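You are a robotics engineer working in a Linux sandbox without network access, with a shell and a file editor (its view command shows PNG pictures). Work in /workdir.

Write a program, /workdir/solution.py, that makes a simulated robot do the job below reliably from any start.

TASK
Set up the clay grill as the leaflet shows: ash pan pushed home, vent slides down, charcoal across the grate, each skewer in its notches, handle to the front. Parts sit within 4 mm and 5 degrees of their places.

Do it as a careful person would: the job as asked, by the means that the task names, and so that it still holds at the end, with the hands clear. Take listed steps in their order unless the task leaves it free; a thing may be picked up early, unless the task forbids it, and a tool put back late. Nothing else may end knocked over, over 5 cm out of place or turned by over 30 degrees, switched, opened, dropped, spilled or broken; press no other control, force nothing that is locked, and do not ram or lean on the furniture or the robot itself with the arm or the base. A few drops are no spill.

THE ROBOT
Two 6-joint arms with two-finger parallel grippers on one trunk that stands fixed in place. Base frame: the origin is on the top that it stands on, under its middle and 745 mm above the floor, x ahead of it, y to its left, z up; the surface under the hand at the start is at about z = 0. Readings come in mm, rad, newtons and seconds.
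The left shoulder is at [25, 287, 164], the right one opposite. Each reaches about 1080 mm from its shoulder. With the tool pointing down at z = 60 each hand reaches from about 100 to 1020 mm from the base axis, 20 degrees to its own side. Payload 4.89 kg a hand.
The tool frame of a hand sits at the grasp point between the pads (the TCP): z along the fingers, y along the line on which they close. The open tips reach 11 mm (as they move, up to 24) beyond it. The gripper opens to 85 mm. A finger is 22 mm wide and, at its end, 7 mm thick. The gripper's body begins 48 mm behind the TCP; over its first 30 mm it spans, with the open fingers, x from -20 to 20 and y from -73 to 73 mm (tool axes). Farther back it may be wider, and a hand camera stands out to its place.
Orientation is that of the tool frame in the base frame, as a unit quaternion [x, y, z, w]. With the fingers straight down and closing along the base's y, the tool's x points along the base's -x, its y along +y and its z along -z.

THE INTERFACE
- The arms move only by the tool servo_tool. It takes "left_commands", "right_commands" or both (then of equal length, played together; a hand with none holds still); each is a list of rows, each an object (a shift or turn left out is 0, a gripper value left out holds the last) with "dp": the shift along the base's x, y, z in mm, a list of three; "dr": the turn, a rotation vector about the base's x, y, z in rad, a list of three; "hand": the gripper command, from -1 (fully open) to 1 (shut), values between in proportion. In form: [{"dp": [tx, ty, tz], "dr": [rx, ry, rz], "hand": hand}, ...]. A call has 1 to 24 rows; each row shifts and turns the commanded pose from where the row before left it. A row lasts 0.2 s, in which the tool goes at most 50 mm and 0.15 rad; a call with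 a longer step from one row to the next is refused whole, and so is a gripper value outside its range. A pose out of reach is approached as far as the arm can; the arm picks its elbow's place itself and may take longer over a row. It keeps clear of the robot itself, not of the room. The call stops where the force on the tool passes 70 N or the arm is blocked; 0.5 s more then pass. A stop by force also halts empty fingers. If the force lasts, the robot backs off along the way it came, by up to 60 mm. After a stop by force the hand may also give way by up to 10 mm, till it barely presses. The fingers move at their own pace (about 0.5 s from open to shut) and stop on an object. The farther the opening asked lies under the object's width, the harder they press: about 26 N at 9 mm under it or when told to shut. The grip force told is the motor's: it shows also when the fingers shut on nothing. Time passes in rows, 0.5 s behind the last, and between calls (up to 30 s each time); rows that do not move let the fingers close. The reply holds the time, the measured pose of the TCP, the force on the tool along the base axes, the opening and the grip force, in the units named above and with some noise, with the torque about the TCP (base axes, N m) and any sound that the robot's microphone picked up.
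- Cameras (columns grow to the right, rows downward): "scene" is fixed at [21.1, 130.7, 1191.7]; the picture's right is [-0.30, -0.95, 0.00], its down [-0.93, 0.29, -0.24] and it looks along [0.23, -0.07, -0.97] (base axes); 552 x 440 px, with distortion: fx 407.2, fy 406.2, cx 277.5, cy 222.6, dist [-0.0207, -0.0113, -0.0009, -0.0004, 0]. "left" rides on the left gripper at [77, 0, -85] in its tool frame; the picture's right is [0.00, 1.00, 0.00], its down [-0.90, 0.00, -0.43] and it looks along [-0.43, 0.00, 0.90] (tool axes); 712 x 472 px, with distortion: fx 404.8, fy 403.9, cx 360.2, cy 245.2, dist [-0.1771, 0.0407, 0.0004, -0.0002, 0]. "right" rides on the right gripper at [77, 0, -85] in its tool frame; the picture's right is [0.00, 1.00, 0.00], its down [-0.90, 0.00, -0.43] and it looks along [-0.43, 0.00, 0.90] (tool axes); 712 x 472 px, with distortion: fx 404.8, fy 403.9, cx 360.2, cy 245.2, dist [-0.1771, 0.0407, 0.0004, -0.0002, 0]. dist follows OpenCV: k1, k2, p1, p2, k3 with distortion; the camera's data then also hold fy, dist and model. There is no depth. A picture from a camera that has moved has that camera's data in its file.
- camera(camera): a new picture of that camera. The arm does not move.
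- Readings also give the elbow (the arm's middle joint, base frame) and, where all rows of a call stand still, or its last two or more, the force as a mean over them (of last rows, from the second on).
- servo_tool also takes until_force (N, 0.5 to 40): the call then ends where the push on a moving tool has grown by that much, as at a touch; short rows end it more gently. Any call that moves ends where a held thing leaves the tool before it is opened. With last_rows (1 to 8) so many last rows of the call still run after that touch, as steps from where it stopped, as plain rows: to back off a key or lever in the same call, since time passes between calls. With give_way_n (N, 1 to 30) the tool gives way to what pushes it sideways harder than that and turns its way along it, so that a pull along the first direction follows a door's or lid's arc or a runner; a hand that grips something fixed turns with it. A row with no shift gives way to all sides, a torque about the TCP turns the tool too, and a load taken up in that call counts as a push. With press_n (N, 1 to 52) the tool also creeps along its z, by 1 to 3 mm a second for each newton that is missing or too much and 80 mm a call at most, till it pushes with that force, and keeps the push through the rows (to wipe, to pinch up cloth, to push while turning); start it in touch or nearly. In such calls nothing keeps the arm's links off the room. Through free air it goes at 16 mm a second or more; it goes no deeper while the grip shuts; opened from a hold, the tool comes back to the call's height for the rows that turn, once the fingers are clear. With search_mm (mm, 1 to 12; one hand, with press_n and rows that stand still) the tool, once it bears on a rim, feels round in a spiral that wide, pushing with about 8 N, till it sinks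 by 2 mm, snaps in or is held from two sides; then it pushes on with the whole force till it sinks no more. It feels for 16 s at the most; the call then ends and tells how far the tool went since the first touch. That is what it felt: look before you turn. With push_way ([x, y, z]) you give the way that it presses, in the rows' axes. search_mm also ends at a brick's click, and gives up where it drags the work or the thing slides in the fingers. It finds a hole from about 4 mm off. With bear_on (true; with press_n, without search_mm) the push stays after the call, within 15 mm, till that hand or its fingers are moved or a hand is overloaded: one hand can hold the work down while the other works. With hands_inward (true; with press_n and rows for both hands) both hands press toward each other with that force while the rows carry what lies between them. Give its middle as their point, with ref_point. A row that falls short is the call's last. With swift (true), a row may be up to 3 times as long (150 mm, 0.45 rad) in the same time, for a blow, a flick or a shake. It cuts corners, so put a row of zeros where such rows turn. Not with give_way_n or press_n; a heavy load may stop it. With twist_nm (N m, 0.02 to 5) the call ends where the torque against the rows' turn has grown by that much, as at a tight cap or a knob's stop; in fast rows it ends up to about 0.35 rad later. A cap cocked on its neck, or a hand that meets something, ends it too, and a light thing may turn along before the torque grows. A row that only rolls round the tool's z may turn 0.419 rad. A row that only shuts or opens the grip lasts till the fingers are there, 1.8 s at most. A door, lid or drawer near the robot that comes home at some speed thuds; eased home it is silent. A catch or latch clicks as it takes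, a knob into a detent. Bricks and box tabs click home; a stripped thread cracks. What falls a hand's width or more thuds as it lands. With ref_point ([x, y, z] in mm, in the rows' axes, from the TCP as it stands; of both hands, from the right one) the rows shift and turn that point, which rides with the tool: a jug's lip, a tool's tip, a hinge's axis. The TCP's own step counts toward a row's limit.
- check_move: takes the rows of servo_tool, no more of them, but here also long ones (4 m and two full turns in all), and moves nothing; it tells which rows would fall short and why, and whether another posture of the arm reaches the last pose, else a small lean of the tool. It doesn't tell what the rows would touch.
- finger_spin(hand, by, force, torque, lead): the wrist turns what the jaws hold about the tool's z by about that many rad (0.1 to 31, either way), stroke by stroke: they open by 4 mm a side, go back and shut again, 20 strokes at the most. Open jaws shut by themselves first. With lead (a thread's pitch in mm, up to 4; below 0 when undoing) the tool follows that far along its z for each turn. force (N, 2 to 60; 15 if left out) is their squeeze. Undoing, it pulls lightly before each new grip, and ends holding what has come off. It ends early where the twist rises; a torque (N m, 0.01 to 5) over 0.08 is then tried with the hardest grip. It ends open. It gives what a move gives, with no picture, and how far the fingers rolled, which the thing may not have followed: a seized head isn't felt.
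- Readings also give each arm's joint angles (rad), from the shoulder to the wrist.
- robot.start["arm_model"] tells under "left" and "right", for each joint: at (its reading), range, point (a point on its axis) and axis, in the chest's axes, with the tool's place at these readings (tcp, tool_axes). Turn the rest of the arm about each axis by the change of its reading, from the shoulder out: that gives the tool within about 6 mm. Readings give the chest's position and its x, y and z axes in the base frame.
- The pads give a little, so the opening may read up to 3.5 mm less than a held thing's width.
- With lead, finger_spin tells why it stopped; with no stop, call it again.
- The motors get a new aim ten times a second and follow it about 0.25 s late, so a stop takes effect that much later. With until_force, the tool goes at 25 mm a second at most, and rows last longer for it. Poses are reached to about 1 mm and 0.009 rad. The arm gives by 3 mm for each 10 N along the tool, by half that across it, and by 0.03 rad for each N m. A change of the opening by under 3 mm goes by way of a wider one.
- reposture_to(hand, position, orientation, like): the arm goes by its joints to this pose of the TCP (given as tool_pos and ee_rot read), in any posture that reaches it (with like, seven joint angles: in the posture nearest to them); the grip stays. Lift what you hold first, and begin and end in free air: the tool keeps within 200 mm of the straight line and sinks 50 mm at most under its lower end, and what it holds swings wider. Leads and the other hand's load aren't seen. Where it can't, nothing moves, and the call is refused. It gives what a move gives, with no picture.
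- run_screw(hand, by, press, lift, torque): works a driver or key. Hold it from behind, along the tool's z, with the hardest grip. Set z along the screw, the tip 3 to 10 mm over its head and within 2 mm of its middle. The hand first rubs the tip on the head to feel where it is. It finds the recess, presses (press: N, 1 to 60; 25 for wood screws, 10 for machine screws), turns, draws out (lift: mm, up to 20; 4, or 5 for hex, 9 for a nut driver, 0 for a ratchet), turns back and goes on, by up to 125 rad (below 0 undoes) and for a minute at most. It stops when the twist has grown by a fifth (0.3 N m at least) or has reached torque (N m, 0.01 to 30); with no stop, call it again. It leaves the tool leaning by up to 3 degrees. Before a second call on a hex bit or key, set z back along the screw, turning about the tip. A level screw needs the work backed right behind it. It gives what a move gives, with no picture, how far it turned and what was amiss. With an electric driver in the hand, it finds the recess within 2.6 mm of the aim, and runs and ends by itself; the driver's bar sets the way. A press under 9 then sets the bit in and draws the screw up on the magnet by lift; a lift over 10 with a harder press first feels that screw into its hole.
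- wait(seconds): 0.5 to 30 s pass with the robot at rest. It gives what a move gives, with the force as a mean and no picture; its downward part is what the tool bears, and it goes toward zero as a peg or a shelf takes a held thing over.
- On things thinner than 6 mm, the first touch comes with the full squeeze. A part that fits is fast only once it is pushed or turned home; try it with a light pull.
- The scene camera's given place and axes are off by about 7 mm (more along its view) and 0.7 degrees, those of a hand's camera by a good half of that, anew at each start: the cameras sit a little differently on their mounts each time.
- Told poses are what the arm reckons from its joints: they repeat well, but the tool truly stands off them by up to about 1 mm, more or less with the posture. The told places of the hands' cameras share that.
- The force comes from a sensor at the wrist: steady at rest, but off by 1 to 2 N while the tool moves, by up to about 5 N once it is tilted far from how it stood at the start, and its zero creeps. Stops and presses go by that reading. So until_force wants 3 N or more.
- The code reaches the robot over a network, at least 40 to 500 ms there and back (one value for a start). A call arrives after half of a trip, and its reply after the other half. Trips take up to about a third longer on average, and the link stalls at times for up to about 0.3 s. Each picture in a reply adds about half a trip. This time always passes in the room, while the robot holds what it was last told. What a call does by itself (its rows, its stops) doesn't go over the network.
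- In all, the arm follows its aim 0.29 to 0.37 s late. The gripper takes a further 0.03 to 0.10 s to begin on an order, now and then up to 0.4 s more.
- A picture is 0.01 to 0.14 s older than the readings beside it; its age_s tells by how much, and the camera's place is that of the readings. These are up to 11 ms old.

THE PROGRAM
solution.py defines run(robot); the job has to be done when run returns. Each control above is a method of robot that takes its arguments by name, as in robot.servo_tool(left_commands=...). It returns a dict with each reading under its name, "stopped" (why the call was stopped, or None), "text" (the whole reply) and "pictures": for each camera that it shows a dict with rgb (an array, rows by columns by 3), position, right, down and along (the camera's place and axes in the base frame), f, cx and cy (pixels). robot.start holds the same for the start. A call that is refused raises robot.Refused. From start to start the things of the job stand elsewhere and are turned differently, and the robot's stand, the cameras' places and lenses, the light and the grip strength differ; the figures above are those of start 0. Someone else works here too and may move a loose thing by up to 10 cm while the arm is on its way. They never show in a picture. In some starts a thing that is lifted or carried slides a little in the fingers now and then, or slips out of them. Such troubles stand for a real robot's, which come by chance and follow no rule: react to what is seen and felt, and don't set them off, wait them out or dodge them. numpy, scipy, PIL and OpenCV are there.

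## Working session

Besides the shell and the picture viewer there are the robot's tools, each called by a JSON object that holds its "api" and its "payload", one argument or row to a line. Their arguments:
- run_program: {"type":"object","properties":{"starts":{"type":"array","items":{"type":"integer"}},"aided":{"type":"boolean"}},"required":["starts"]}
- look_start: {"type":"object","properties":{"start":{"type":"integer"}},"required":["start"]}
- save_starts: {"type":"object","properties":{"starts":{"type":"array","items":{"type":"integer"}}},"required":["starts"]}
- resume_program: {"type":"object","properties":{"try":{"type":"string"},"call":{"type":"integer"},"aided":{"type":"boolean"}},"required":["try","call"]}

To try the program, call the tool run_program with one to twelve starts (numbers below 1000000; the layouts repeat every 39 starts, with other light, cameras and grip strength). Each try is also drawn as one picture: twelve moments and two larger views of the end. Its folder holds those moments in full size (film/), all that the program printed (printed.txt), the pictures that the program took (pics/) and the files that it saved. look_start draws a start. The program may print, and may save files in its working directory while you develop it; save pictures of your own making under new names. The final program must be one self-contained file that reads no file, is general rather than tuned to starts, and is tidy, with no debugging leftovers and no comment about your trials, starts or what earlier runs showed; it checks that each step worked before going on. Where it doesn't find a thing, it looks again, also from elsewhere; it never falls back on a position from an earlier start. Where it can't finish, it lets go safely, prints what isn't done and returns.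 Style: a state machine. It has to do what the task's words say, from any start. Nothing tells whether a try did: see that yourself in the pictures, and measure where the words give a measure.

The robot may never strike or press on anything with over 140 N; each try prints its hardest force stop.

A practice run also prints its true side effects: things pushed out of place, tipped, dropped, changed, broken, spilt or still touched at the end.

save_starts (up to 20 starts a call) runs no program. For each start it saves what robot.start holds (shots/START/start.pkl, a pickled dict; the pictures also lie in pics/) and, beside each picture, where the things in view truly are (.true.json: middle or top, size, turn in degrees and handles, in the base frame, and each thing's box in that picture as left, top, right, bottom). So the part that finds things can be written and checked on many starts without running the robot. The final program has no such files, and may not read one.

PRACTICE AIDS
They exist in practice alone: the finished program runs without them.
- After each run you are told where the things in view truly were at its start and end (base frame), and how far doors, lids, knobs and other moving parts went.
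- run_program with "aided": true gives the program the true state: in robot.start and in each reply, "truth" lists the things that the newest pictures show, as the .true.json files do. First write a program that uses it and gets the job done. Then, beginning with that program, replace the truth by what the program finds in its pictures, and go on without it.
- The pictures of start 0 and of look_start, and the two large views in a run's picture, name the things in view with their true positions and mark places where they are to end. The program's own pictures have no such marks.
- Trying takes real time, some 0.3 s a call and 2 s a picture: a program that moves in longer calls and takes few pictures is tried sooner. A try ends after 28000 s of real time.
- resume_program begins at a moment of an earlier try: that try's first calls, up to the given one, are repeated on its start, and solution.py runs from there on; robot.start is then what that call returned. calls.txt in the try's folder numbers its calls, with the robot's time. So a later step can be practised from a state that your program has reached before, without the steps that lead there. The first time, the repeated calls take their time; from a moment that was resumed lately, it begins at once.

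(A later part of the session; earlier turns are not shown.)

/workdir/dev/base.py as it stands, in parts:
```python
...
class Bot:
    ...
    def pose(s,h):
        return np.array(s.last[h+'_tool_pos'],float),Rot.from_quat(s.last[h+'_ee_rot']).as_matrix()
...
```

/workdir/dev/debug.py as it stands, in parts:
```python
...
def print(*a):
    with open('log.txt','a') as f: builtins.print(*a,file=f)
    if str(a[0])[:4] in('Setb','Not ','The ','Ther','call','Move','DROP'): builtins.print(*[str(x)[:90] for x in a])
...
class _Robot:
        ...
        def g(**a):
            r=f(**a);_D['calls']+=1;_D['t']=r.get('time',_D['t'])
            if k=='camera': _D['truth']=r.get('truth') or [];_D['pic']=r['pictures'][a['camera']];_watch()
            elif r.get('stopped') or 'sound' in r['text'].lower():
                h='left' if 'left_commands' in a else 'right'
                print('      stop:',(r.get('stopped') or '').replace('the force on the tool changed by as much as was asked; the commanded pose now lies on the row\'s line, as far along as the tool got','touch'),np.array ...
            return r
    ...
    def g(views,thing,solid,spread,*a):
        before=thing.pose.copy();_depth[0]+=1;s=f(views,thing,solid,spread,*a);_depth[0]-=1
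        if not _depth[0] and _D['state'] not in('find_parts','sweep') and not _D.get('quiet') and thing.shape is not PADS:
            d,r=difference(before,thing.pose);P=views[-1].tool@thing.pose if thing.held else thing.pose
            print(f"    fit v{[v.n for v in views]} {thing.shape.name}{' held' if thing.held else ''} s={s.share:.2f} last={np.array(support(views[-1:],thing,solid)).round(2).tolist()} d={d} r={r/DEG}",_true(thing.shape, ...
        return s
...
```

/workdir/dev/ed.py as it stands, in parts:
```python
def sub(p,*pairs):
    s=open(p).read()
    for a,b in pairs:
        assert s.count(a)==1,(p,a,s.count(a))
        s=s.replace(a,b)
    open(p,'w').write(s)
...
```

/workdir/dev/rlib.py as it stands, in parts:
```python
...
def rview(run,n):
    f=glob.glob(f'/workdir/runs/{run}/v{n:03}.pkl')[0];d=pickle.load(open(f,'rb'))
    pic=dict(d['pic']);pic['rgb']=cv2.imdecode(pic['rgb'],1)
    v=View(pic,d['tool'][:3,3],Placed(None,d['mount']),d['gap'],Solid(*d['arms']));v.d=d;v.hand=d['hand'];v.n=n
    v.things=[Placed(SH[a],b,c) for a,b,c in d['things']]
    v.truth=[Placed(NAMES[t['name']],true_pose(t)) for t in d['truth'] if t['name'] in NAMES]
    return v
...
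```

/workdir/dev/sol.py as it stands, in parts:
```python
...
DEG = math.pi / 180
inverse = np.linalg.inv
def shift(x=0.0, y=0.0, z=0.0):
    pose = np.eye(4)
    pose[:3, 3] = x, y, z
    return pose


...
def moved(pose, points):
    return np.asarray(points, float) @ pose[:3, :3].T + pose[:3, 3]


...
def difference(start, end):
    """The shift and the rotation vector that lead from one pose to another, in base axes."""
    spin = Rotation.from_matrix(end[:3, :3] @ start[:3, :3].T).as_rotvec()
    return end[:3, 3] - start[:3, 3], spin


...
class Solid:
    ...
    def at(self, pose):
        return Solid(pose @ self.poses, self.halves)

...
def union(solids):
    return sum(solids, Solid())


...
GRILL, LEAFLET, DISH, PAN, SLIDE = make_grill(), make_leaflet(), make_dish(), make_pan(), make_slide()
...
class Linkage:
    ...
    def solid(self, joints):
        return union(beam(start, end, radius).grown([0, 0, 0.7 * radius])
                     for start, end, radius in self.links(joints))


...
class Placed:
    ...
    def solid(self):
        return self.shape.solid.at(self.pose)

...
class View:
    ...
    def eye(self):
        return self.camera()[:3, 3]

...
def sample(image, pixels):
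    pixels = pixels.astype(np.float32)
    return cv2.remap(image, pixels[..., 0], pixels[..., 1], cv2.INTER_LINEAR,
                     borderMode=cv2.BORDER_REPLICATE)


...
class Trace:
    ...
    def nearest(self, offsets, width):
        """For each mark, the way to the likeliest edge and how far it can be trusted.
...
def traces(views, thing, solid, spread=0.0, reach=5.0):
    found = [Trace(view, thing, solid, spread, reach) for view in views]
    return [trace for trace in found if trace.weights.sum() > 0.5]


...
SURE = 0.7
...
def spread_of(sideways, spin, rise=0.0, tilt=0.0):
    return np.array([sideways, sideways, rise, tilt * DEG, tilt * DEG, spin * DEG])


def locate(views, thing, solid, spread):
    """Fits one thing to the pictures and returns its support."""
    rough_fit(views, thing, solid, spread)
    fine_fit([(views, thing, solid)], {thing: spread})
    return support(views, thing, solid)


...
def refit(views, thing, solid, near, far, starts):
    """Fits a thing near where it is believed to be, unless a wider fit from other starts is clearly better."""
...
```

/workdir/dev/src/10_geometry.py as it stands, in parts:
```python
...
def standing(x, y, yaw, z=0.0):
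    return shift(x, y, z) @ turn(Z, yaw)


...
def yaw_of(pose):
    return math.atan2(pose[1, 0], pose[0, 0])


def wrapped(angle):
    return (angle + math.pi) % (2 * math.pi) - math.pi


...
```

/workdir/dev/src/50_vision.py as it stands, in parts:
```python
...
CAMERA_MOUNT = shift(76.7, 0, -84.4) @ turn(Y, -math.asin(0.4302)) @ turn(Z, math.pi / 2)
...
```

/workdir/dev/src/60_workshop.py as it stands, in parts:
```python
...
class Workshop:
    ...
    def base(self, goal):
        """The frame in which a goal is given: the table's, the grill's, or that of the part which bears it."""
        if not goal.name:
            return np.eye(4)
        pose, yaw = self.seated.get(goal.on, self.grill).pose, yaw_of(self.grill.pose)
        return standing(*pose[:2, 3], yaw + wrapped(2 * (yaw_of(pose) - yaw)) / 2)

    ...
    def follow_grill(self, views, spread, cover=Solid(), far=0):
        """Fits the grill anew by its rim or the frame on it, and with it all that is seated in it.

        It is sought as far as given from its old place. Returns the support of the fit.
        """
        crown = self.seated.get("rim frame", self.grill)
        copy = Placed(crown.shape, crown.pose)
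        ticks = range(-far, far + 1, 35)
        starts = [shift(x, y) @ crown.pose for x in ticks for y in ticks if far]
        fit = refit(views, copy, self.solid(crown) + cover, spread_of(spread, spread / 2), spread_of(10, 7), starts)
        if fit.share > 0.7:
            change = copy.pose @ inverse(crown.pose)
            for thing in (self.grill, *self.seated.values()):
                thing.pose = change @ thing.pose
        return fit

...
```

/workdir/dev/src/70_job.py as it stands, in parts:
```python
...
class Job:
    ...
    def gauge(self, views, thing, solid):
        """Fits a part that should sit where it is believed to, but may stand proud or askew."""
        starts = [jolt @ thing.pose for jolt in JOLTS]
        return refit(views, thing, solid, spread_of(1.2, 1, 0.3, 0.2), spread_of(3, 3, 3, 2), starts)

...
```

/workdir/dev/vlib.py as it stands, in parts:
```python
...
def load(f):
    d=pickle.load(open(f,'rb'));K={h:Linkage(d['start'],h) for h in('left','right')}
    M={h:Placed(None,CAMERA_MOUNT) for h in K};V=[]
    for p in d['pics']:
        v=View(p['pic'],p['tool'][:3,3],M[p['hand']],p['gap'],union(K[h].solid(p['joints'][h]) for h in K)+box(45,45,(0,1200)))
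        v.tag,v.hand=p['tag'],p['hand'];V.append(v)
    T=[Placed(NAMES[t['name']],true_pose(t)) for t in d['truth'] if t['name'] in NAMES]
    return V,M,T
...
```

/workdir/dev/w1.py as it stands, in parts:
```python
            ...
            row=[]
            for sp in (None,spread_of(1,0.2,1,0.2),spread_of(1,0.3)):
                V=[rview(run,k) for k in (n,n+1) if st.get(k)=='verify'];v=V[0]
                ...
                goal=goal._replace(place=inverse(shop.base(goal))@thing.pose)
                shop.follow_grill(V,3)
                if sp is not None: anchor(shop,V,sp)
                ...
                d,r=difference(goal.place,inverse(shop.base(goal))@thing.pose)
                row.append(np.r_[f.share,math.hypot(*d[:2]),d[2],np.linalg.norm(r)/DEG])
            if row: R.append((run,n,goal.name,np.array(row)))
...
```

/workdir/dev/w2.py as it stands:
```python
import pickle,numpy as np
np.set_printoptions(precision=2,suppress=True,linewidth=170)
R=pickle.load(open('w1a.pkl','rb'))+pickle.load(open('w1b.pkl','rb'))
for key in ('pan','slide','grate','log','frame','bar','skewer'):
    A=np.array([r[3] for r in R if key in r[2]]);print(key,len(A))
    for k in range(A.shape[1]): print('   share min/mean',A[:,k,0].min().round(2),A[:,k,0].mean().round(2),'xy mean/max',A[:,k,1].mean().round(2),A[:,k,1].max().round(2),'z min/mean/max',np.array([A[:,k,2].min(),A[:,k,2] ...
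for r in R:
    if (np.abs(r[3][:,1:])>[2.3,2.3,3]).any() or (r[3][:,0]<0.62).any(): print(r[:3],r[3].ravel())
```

View /workdir/dev/a.png

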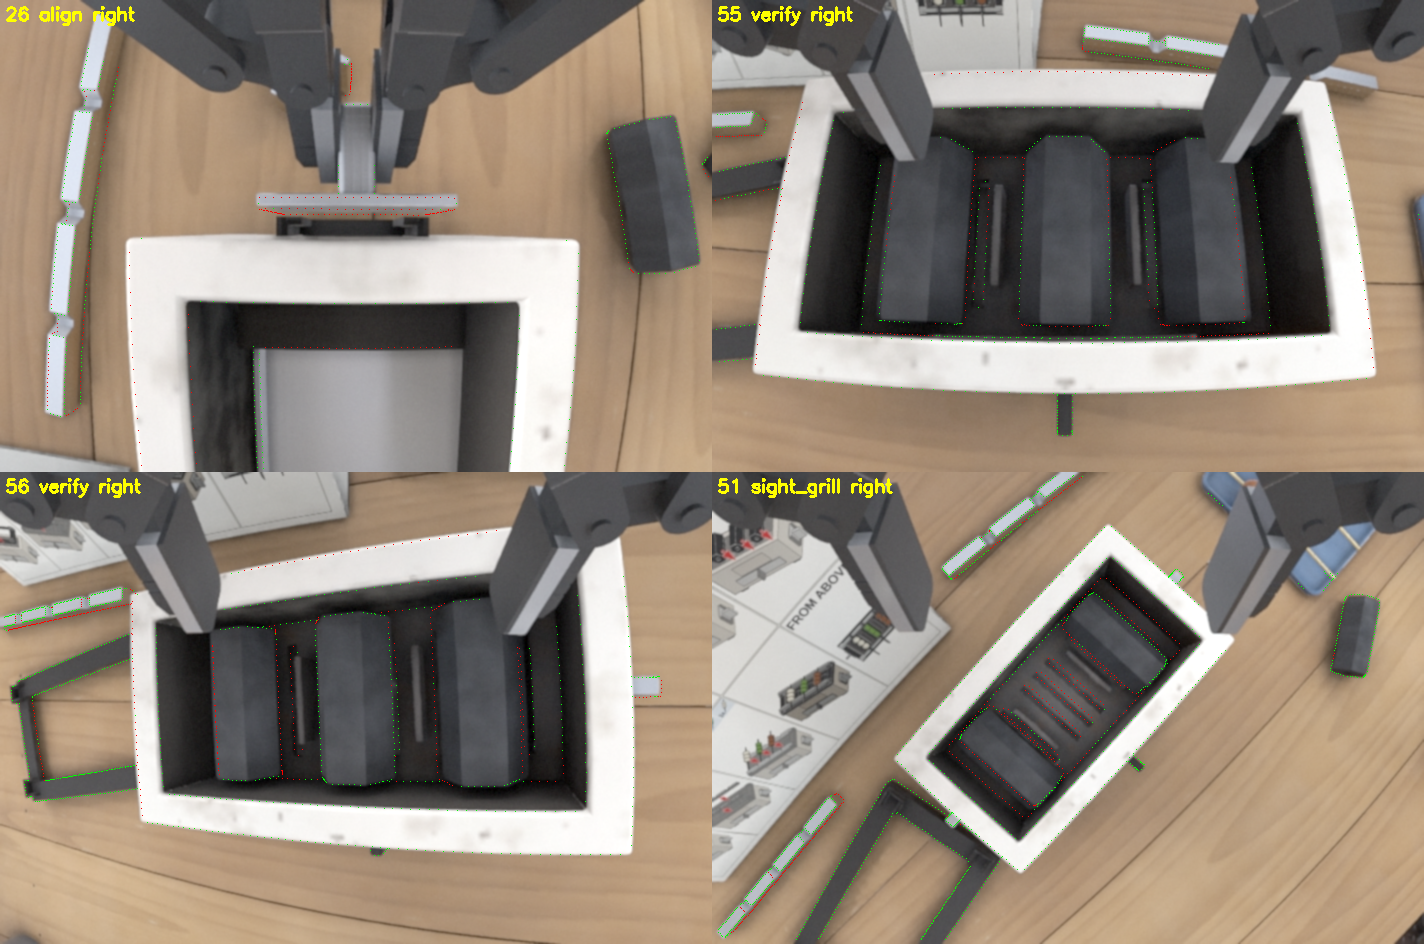

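```bash
cd /workdir/dev; cat > w4.py <<'EOF'
from rlib import *
import os
def bloom(v,g,solid):
    out=[]
    for tr in traces([v],g,solid):
        m,trust=tr.nearest(np.zeros(len(tr.weights)),3.0)
        P=lambda k:sample(v.rgb,(tr.pixels+(m+k)[:,None]*tr.across)[None])[0].mean(1)
        a,b=P(-5),P(5);sg=np.sign(a-b)   # + : dark side is +
        slope=np.abs(P(.5)-P(-.5));width=np.abs(a-b)/np.maximum(slope,1)
        ok=(trust>0.3)&(np.abs(a-b)>25)
        inner=ok&(np.minimum(a,b)<0.3*np.maximum(a,b));outer=ok&~inner
        if inner.sum()>15 and outer.sum()>15:
            out.append([np.mean((m*sg)[inner]),np.mean((m*sg)[outer]),np.median(np.maximum(a,b)[ok]),np.median(width[inner]),np.linalg.norm(v.eye()-g.pose[:3,3]-115*Z)])
    return out
for run in sys.argv[1:]:
    D={'left':[],'right':[]}
    for f in sorted(glob.glob(f'../runs/{run}/v*.pkl'))[14:62]:
        d=pickle.load(open(f,'rb'))
        if d['state'] not in('verify','sight_grill') or 'rim frame' in d['seated']: continue
        v=rview(run,int(f[-7:-4]));g=v.things[0];solid=union(t.solid() for t in v.things[1:] if t.shape is not DISH)
        locate([v],g,solid,spread_of(2,1));D[v.hand]+=bloom(v,g,solid)
    for h,A in D.items():
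        if A: A=np.array(A);print(run,h[0],len(A),'inner outer level width dist',np.median(A,0),'sum/2',np.median(A[:,:2].mean(1)).round(2),'grain',round(v.grain,1))
EOF
export OMP_NUM_THREADS=1 OPENBLAS_NUM_THREADS=1; (python3 w4.py $(ls ../runs | grep "^032") 026_start7 026_start9 026_start23 > w4a.txt & python3 w4.py $(ls ../runs | grep "^031") 026_start29 026_start32 026_start38 > w4b.txt; wait); cat w4a.txt w4b.txt
```

```text
032_start20 l 8 inner outer level width dist [  0.49  -0.05 235.68   3.6  172.2 ] sum/2 0.22 grain 4.6
032_start20 r 7 inner outer level width dist [  0.09  -0.08 207.35   2.91 290.87] sum/2 0.0 grain 4.6
032_start24 l 13 inner outer level width dist [  0.05  -0.08 219.96   2.43 178.37] sum/2 -0.01 grain 3.8
032_start24 r 2 inner outer level width dist [  0.14  -0.01 197.9    2.96 174.23] sum/2 0.07 grain 3.8
032_start25 l 10 inner outer level width dist [  0.19   0.02 245.22   2.97 176.31] sum/2 0.11 grain 4.5
032_start25 r 4 inner outer level width dist [ -0.42   0.48 193.07   2.74 177.52] sum/2 -0.02 grain 4.5
032_start26 l 3 inner outer level width dist [  0.17   0.23 214.88   3.64 175.16] sum/2 0.27 grain 3.1
032_start26 r 14 inner outer level width dist [ -0.25   0.78 193.58   3.53 180.11] sum/2 0.26 grain 3.1
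032_start27 l 6 inner outer level width dist [  0.4   -0.17 233.95   3.14 169.37] sum/2 0.13 grain 3.2
032_start27 r 8 inner outer level width dist [ -0.12   0.19 228.78   2.7  183.27] sum/2 0.05 grain 3.2
032_start28 l 14 inner outer level width dist [  0.17  -0.2  181.53   2.78 179.16] sum/2 0.04 grain 2.6
032_start28 r 2 inner outer level width dist [  0.77  -0.7  163.73   3.68 168.68] sum/2 0.03 grain 2.6
026_start7 l 9 inner outer level width dist [  0.57  -0.15 197.37   3.6  181.77] sum/2 0.16 grain 3.2
026_start7 r 7 inner outer level width dist [  0.41  -0.53 202.9    3.13 179.26] sum/2 -0.04 grain 3.2
026_start9 l 4 inner outer level width dist [  0.12  -0.02 184.64   3.05 162.63] sum/2 0.05 grain 2.6
026_start9 r 11 inner outer level width dist [ -0.25   0.23 175.84   2.66 169.19] sum/2 -0.03 grain 2.6
026_start23 l 8 inner outer level width dist [  0.38  -0.17 207.05   3.32 177.8 ] sum/2 0.08 grain 2.4
026_start23 r 9 inner outer level width dist [ -0.12   0.3  201.09   3.05 172.31] sum/2 0.07 grain 2.4
031_start10 l 9 inner outer level width dist [  0.36  -0.12 243.5    3.67 168.32] sum/2 0.11 grain 4.5
031_start10 r 5 inner outer level width dist [ -0.12   0.45 215.87   3.11 186.53] sum/2 0.2 grain 4.5
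031_start11 l 9 inner outer level width dist [  0.32  -0.11 215.68   3.75 176.06] sum/2 0.1 grain 3.5
031_start11 r 6 inner outer level width dist [ -0.19   0.5  212.65   4.04 169.17] sum/2 0.21 grain 3.5
031_start13 l 9 inner outer level width dist [  0.32  -0.16 223.95   3.09 200.02] sum/2 0.1 grain 2.7
031_start13 r 4 inner outer level width dist [  0.44  -0.07 203.55   3.86 168.97] sum/2 0.15 grain 2.7
031_start14 l 2 inner outer level width dist [  0.35  -0.21 208.53   2.93 145.11] sum/2 0.07 grain 3.0
031_start14 r 12 inner outer level width dist [  0.12  -0.03 220.19   2.98 171.44] sum/2 0.04 grain 3.0
031_start16 l 6 inner outer level width dist [ -0.04  -0.06 225.61   2.7  169.21] sum/2 -0.0 grain 2.8
031_start16 r 8 inner outer level width dist [  0.22   0.52 208.39   3.78 185.67] sum/2 0.35 grain 2.8
031_start17 l 11 inner outer level width dist [  0.32  -0.32 199.1    3.01 178.59] sum/2 0.0 grain 3.9
031_start17 r 4 inner outer level width dist [ -0.22   0.73 192.07   2.54 188.83] sum/2 0.18 grain 3.9
026_start29 l 5 inner outer level width dist [  0.2    0.02 212.88   3.73 304.62] sum/2 0.09 grain 3.5
026_start29 r 11 inner outer level width dist [ -0.03   0.12  78.83   2.66 179.1 ] sum/2 0.04 grain 3.5
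026_start32 l 6 inner outer level width dist [  0.36  -0.23 200.06   3.52 172.02] sum/2 0.05 grain 3.8
026_start32 r 9 inner outer level width dist [ -0.18   0.44 198.8    2.86 181.8 ] sum/2 0.2 grain 3.8
026_start38 r 15 inner outer level width dist [  0.28  -0.25 210.79   2.65 176.58] sum/2 0.01 grain 2.6
```

```bash
cd /workdir/dev; cat > w5.py <<'EOF'
from rlib import *
run=sys.argv[1];ims=[]
for n in map(int,sys.argv[2:]):
    v=rview(run,n);g=v.things[0];solid=union(t.solid() if not t.held else t.solid().at(v.tool) for t in v.things[1:] if t.shape is not DISH)
    p0=g.pose.copy();s=locate([v],g,solid,spread_of(1,0.5));p1=g.pose.copy()
    s2=locate([v],g,solid,spread_of(1.5,0.5,2,0.01));d2=difference(p1,g.pose)[0]
    s3=locate([v],g,solid,spread_of(1.5,0.5,2,0.5));d3=np.r_[difference(p1,g.pose)[0],difference(p1,g.pose)[1]/DEG]
    print(n,v.hand,np.array(s),'free z',np.array(s2),d2,'free tilt',np.array(s3),d3,'eye',moved(inverse(p1),v.eye()))
print((inverse(CAMERA_MOUNT)@v.mount.pose)[:3,3],difference(CAMERA_MOUNT,v.mount.pose)[1]/DEG)
EOF
python3 w5.py 032_start26 18 19 26 27 28 31 32 33 37 38 46 54 55 56 64 65 66 67 12 13 14 9 10 11; grep -n "def calibrate_by_grill" -A10 src/50_vision.py | head -3; python3 rlib.py 032_start26 n 9 10 11 12 13 14
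```

```text
18 right [ 0.98 73.39] free z [ 0.98 73.44] [-0.13  0.01  0.42] free tilt [ 0.98 73.44] [-0.19 -0.05  0.42 -0.11  0.03 -0.03] eye [  3.59 -80.41 231.76]
19 right [  0.78 276.04] free z [  0.85 276.21] [-0.73  0.09  0.83] free tilt [  0.84 276.21] [-0.72  0.09  0.83  0.08 -0.    0.05] eye [   2.81 -149.61  230.26]
26 right [ 0.4 86. ] free z [ 0.99 86.44] [ 0.57 -0.19  1.16] free tilt [ 0.99 86.44] [ 0.45 -0.34  1.05 -0.08  0.07  0.03] eye [128.12   1.86 229.85]
27 right [ 0.47 68.53] free z [ 0.98 68.69] [ 0.43 -0.34  1.08] free tilt [ 0.98 68.69] [ 0.16 -0.42  1.03 -0.04  0.13  0.08] eye [148.77   1.23 238.77]
28 right [ 0.96 88.89] free z [ 0.97 85.59] [0.15 0.77 0.94] free tilt [ 0.97 85.4 ] [ 0.42  1.37  0.87 -0.04 -0.18 -0.17] eye [265.89   0.2  232.63]
31 right [  0.32 108.56] free z [  0.99 109.01] [ 0.66 -0.17  1.24] free tilt [  0.99 109.02] [ 0.78 -0.52  1.52 -0.18 -0.1  -0.03] eye [-98.51   0.02 229.96]
32 right [  0.8  105.04] free z [  0.99 105.06] [ 0.1  -0.07  0.94] free tilt [  0.99 105.06] [ 0.05 -0.41  1.21 -0.18  0.03 -0.  ] eye [-105.35   -0.07  244.59]
33 right [  0.99 198.79] free z [  0.98 197.76] [0.15 1.27 1.1 ] free tilt [  0.99 197.48] [ 0.32  0.77  1.17 -0.16 -0.08  0.18] eye [-264.98   -3.1   233.99]
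37 left [  0.99 278.16] free z [  0.99 278.14] [-0.01 -0.01 -0.07] free tilt [  0.99 279.13] [-0.29  0.   -0.05  0.12  0.17 -0.01] eye [  1.54 -45.82 247.91]
38 left [  0.99 288.04] free z [  1.   288.06] [0.03 0.06 0.23] free tilt [  1.   288.08] [-0.46  0.29  0.06  0.25  0.29 -0.07] eye [ 59.85  23.6  277.91]
46 right [  0.77 165.4 ] free z [  0.99 161.52] [-0.05  0.38  1.06] free tilt [  0.99 162.48] [-0.05  0.42  1.    0.05 -0.01  0.05] eye [ 62.79 -56.86 268.13]
54 right [  0.27 215.48] free z [  0.98 216.07] [ 0.06 -1.08  1.46] free tilt [  0.99 216.07] [-0.08 -1.11  1.44 -0.07  0.07  0.  ] eye [ -0.77 -58.39 267.53]
55 right [  0.4  280.28] free z [  1.   281.13] [ 0.06 -0.81  1.09] free tilt [  1.   281.13] [-0.02 -0.83  1.1  -0.02  0.04  0.01] eye [  0.28 -47.02 267.52]
56 right [  0.7 283.2] free z [  1.   283.35] [0.21 0.32 1.25] free tilt [  1.   282.37] [ 0.06  0.46  1.18  0.13  0.09 -0.03] eye [ 67.66   0.51 286.45]
64 right [  0.92 153.46] free z [  0.84 152.59] [-0.26 -0.12  0.44] free tilt [  0.82 154.47] [ 0.5   0.11  0.11  0.12 -0.24  0.05] eye [ -64.62 -123.48  232.23]
65 right [  0.72 177.92] free z [  0.83 176.28] [-0.47 -0.5   0.81] free tilt [  0.9  176.23] [ 0.79  0.37 -0.27  0.68 -0.22  0.42] eye [  72.42 -124.32  230.59]
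66 right [  0.74 243.3 ] free z [  1.   246.99] [ 0.14 -1.96  1.53] free tilt [  1. 247.] [-0.02 -1.76  1.4   0.23  0.1   0.04] eye [ 68.04 -10.63 281.55]
67 right [  0.64 228.75] free z [  0.99 223.84] [ 0.29 -1.18  1.34] free tilt [  0.99 223.83] [-0.03 -0.99  1.14  0.22  0.16 -0.04] eye [ 38.47  58.71 281.43]
12 left [  0.95 270.36] free z [  1.  273.3] [ 0.16 -0.75 -1.4 ] free tilt [  1.   273.29] [ 0.09 -1.29 -1.55 -0.57  0.04 -0.12] eye [ 40.48   8.68 354.72]
13 left [  0.6 336.7] free z [  1.   336.73] [ 0.02  0.92 -1.43] free tilt [  1.   336.73] [ 0.58  0.86 -1.49 -0.12 -0.32 -0.  ] eye [  4.39  41.25 303.06]
14 left [  0.85 271.31] free z [  1.   274.19] [ 0.09  0.8  -1.45] free tilt [  1.   273.22] [ 0.34  1.33 -1.63  0.5  -0.11  0.12] eye [-39.39  12.57 352.56]
9 right [  1.  265.5] free z [  1.  265.5] [ 0.02 -0.22 -0.42] free tilt [  1.   265.49] [ 0.32 -0.4  -0.48 -0.2  -0.17 -0.02] eye [ 36.85   7.85 357.37]
10 right [  1.   336.69] free z [  1.   336.66] [ 0.03  0.01 -0.27] free tilt [  1.   336.67] [ 0.39  0.27 -0.31  0.33 -0.2   0.02] eye [ -1.01  40.23 307.09]
11 right [  1.   274.15] free z [  1.   274.12] [ 0.02  0.11 -0.28] free tilt [  1.   274.14] [-0.32  0.52 -0.36  0.42  0.21  0.05] eye [-42.01  11.72 357.47]
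[ 1.48  1.03 -2.48] [0. 0. 0.]
347:def calibrate_by_grill(views, grill):
348-    """Corrects a camera's mount and the grill's pose together, and returns the grill's support."""
349-    pads = Placed(PADS, np.eye(4), held=True)
```

View /workdir/dev/a.png

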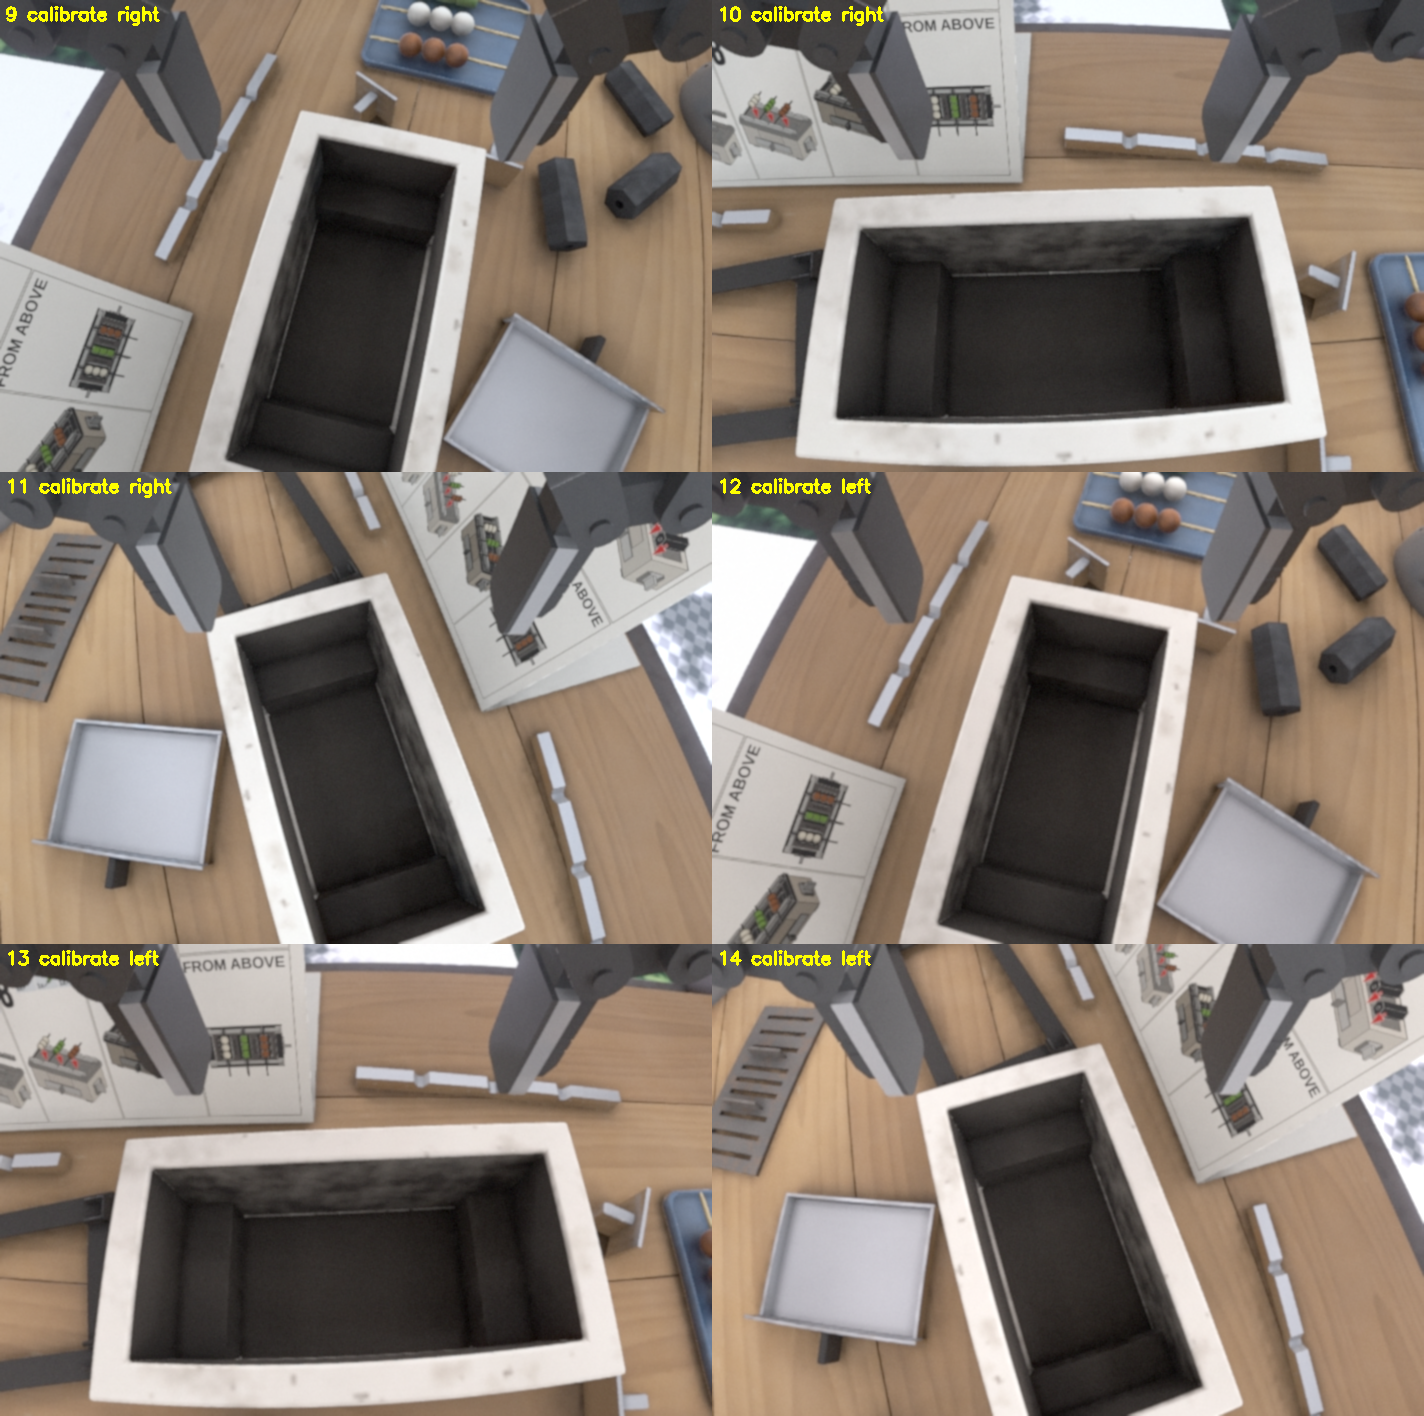

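```bash
cd /workdir/dev; grep -n "def standing" -A4 src/10_geometry.py; python3 - <<'EOF'
from ed import *
sub('src/60_workshop.py',
('''        fit = refit(views, copy, self.solid(crown) + cover, spread_of(spread, spread / 2), spread_of(10, 7), starts)
        if fit.share > 0.7:''','''        near, wide = spread_of(spread, spread / 2, 0.7), spread_of(10, 7, 0.7)
        fit = refit(views, copy, self.solid(crown) + cover, near, wide, starts)
        if fit.share > SURE:'''),
('''        return standing(*pose[:2, 3], yaw + wrapped(2 * (yaw_of(pose) - yaw)) / 2)''',
 '''        return standing(*pose[:2, 3], yaw + wrapped(2 * (yaw_of(pose) - yaw)) / 2, self.grill.pose[2, 3])'''))
EOF
./build.sh dev/debug.py; sed -i 's/for sp in (None,spread_of(1,0.2,1,0.2),spread_of(1,0.3)):/for sp in (None,):/; s/shop.follow_grill(V,3)/gf=shop.follow_grill(V,3)/; s/row.append(np.r_\[f.share,math.hypot(\*d\[:2\]),d\[2\],np.linalg.norm(r)\/DEG\])/row.append(np.r_[f.share,math.hypot(*d[:2]),d[2],np.linalg.norm(r)\/DEG]);row.append(np.r_[gf.share,0,shop.grill.pose[2,3],0])/' w1.py
export OMP_NUM_THREADS=1 OPENBLAS_NUM_THREADS=1
(python3 w1.py w1a.pkl 031_start10 031_start11 031_start13 026_start23 026_start29 026_start32 032_start20 032_start24 032_start25 & python3 w1.py w1b.pkl 031_start14 031_start16 031_start17 026_start38 026_start7 026_start9 032_start26 032_start27 032_start28; wait); python3 w2.py
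```

```text
39:def standing(x, y, yaw, z=0.0):
40-    return shift(x, y, z) @ turn(Z, yaw)
41-
42-
43-def nudge(step):
pan 18
   share min/mean 0.71 0.82 xy mean/max 0.94 2.75 z min/mean/max [-0.69  0.34  2.3 ] ang 0.29 0.85
   share min/mean 0.7 0.89 xy mean/max 0.0 0.0 z min/mean/max [-1.22 -0.56  0.55] ang 0.0 0.0
slide 36
   share min/mean 0.6 0.85 xy mean/max 1.04 1.78 z min/mean/max [-4.51 -0.43  0.76] ang 0.46 3.3
   share min/mean 0.57 0.93 xy mean/max 0.0 0.0 z min/mean/max [-1.46 -0.6   0.34] ang 0.0 0.0
grate 18
   share min/mean 0.75 0.9 xy mean/max 0.77 1.32 z min/mean/max [-0.34  0.33  1.19] ang 0.3 0.53
   share min/mean 0.76 0.97 xy mean/max 0.0 0.0 z min/mean/max [-1.51 -0.79  0.3 ] ang 0.0 0.0
log 53
   share min/mean 0.69 0.93 xy mean/max 1.01 2.55 z min/mean/max [-0.61 -0.    1.17] ang 0.46 1.94
   share min/mean 0.92 0.98 xy mean/max 0.0 0.0 z min/mean/max [-1.7  -0.72  0.14] ang 0.0 0.0
frame 17
   share min/mean 0.92 0.97 xy mean/max 0.93 1.53 z min/mean/max [-1.97  0.63  2.37] ang 0.22 0.49
   share min/mean 0.88 0.98 xy mean/max 0.0 0.0 z min/mean/max [-2.41 -1.06  1.71] ang 0.0 0.0
bar 34
   share min/mean 0.69 0.91 xy mean/max 0.73 1.55 z min/mean/max [-1.18  0.09  2.77] ang 0.35 1.04
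   share min/mean 0.86 0.95 xy mean/max 0.0 0.0 z min/mean/max [-2.57 -0.57  0.83] ang 0.0 0.0
skewer 49
   share min/mean 0.86 0.94 xy mean/max 0.94 2.17 z min/mean/max [-1.42  0.06  1.54] ang 0.27 0.68
   share min/mean 0.75 0.95 xy mean/max 0.0 0.0 z min/mean/max [-2.53 -0.74  0.43] ang 0.0 0.0
('031_start11', 23, 'right vent slide') [ 0.6   0.4   0.45  0.08  0.82  0.   -0.41  0.  ]
('031_start11', 29, 'left vent slide') [ 0.89  0.92  0.06  0.24  0.57  0.   -0.93  0.  ]
('031_start11', 80, 'meatball skewer') [ 0.89  0.35  0.66  0.46  0.85  0.   -2.53  0.  ]
('026_start23', 26, 'right vent slide') [ 0.89  1.78 -2.84  0.33  0.74  0.   -1.32  0.  ]
('026_start23', 56, 'rim frame') [ 0.98  0.67  0.87  0.34  0.99  0.   -2.41  0.  ]
('026_start32', 79, 'meatball skewer') [ 0.94  1.82  0.18  0.29  0.85  0.   -2.5   0.  ]
('032_start25', 23, 'right vent slide') [ 0.6   1.28 -0.07  0.24  0.88  0.   -1.46  0.  ]
('032_start25', 29, 'left vent slide') [ 0.87  1.72 -1.5   3.3   0.95  0.   -0.32  0.  ]
('032_start25', 69, 'dumpling skewer') [ 0.94  0.46  0.99  0.05  0.9   0.   -2.38  0.  ]
('031_start14', 18, 'ash pan') [ 0.89  2.75  0.23  0.3   0.79  0.   -0.52  0.  ]
('026_start7', 33, 'right vent slide') [ 0.73  0.88 -4.51  1.92  0.96  0.   -0.56  0.  ]
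('026_start7', 63, 'rim frame') [ 0.98  1.1   2.37  0.27  0.99  0.   -1.77  0.  ]
('032_start26', 47, 'right log') [ 0.93  2.55 -0.6   0.18  1.    0.   -0.35  0.  ]
('032_start26', 80, 'back bar') [ 0.88  1.55 -0.15  0.17  0.86  0.   -2.57  0.  ]
('032_start28', 68, 'front bar') [ 0.99  0.53  2.77  0.43  0.96  0.   -2.39  0.  ]
```

```bash
cd /workdir/dev; python3 - <<'EOF'
from ed import *
sub('src/60_workshop.py',
('''            change = copy.pose @ inverse(crown.pose)
''','''            change = shift(z=crown.pose[2, 3] - copy.pose[2, 3]) @ copy.pose @ inverse(crown.pose)
'''),
(''' / 2, self.grill.pose[2, 3])''',''' / 2)'''),
('''        It is sought as far as given from its old place. Returns the support of the fit.''',
 '''        It is sought as far as given from its old place. Its height is fitted too, for the arms differ a little,
        but is not kept. Returns the support of the fit.'''))
sub('src/70_job.py',('spread_of(1.2, 1, 0.3, 0.2)','spread_of(1.2, 1, 0.5, 0.2)'))
EOF
./build.sh dev/debug.py
export OMP_NUM_THREADS=1 OPENBLAS_NUM_THREADS=1
(python3 w1.py w1a.pkl 031_start10 031_start11 031_start13 026_start23 026_start29 026_start32 032_start20 032_start24 032_start25 & python3 w1.py w1b.pkl 031_start14 031_start16 031_start17 026_start38 026_start7 026_start9 032_start26 032_start27 032_start28; wait); python3 w2.py
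```

```text
pan 18
   share min/mean 0.72 0.82 xy mean/max 0.96 2.78 z min/mean/max [-0.49  0.51  1.75] ang 0.28 0.73
   share min/mean 0.7 0.89 xy mean/max 0.0 0.0 z min/mean/max [-1.38 -0.61  0.23] ang 0.0 0.0
slide 36
   share min/mean 0.6 0.84 xy mean/max 1.01 1.75 z min/mean/max [-4.88 -0.3   3.53] ang 0.37 1.8
   share min/mean 0.57 0.93 xy mean/max 0.0 0.0 z min/mean/max [-1.38 -0.61  0.23] ang 0.0 0.0
grate 18
   share min/mean 0.75 0.9 xy mean/max 0.77 1.32 z min/mean/max [-0.5   0.16  1.  ] ang 0.29 0.55
   share min/mean 0.76 0.97 xy mean/max 0.0 0.0 z min/mean/max [-1.38 -0.61  0.23] ang 0.0 0.0
log 53
   share min/mean 0.69 0.93 xy mean/max 1.01 2.53 z min/mean/max [-0.97 -0.09  0.98] ang 0.46 1.96
   share min/mean 0.92 0.98 xy mean/max 0.0 0.0 z min/mean/max [-1.38 -0.62  0.23] ang 0.0 0.0
frame 17
   share min/mean 0.9 0.97 xy mean/max 0.91 1.46 z min/mean/max [-0.52  0.3   1.56] ang 0.21 0.47
   share min/mean 0.88 0.98 xy mean/max 0.0 0.0 z min/mean/max [-1.38 -0.65  0.23] ang 0.0 0.0
bar 34
   share min/mean 0.73 0.91 xy mean/max 0.73 1.56 z min/mean/max [-1.35  0.18  0.98] ang 0.39 1.09
   share min/mean 0.86 0.95 xy mean/max 0.0 0.0 z min/mean/max [-1.38 -0.65  0.23] ang 0.0 0.0
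skewer 49
   share min/mean 0.86 0.94 xy mean/max 0.95 2.24 z min/mean/max [-1.05  0.08  1.12] ang 0.26 0.46
   share min/mean 0.75 0.95 xy mean/max 0.0 0.0 z min/mean/max [-1.38 -0.67  0.23] ang 0.0 0.0
('031_start11', 23, 'right vent slide') [ 0.73  1.75  3.53  1.52  0.82  0.   -0.93  0.  ]
('031_start11', 29, 'left vent slide') [ 0.89  0.87  0.03  0.43  0.57  0.   -0.93  0.  ]
('032_start25', 23, 'right vent slide') [ 0.6   1.26 -0.3   0.24  0.88  0.   -1.23  0.  ]
('031_start14', 18, 'ash pan') [ 0.89  2.78  0.49  0.33  0.79  0.   -0.78  0.  ]
('026_start7', 33, 'right vent slide') [ 0.72  0.83 -4.88  1.8   0.96  0.   -0.19  0.  ]
('032_start26', 47, 'right log') [ 0.94  2.53  0.25  0.22  1.    0.   -1.38  0.  ]
```

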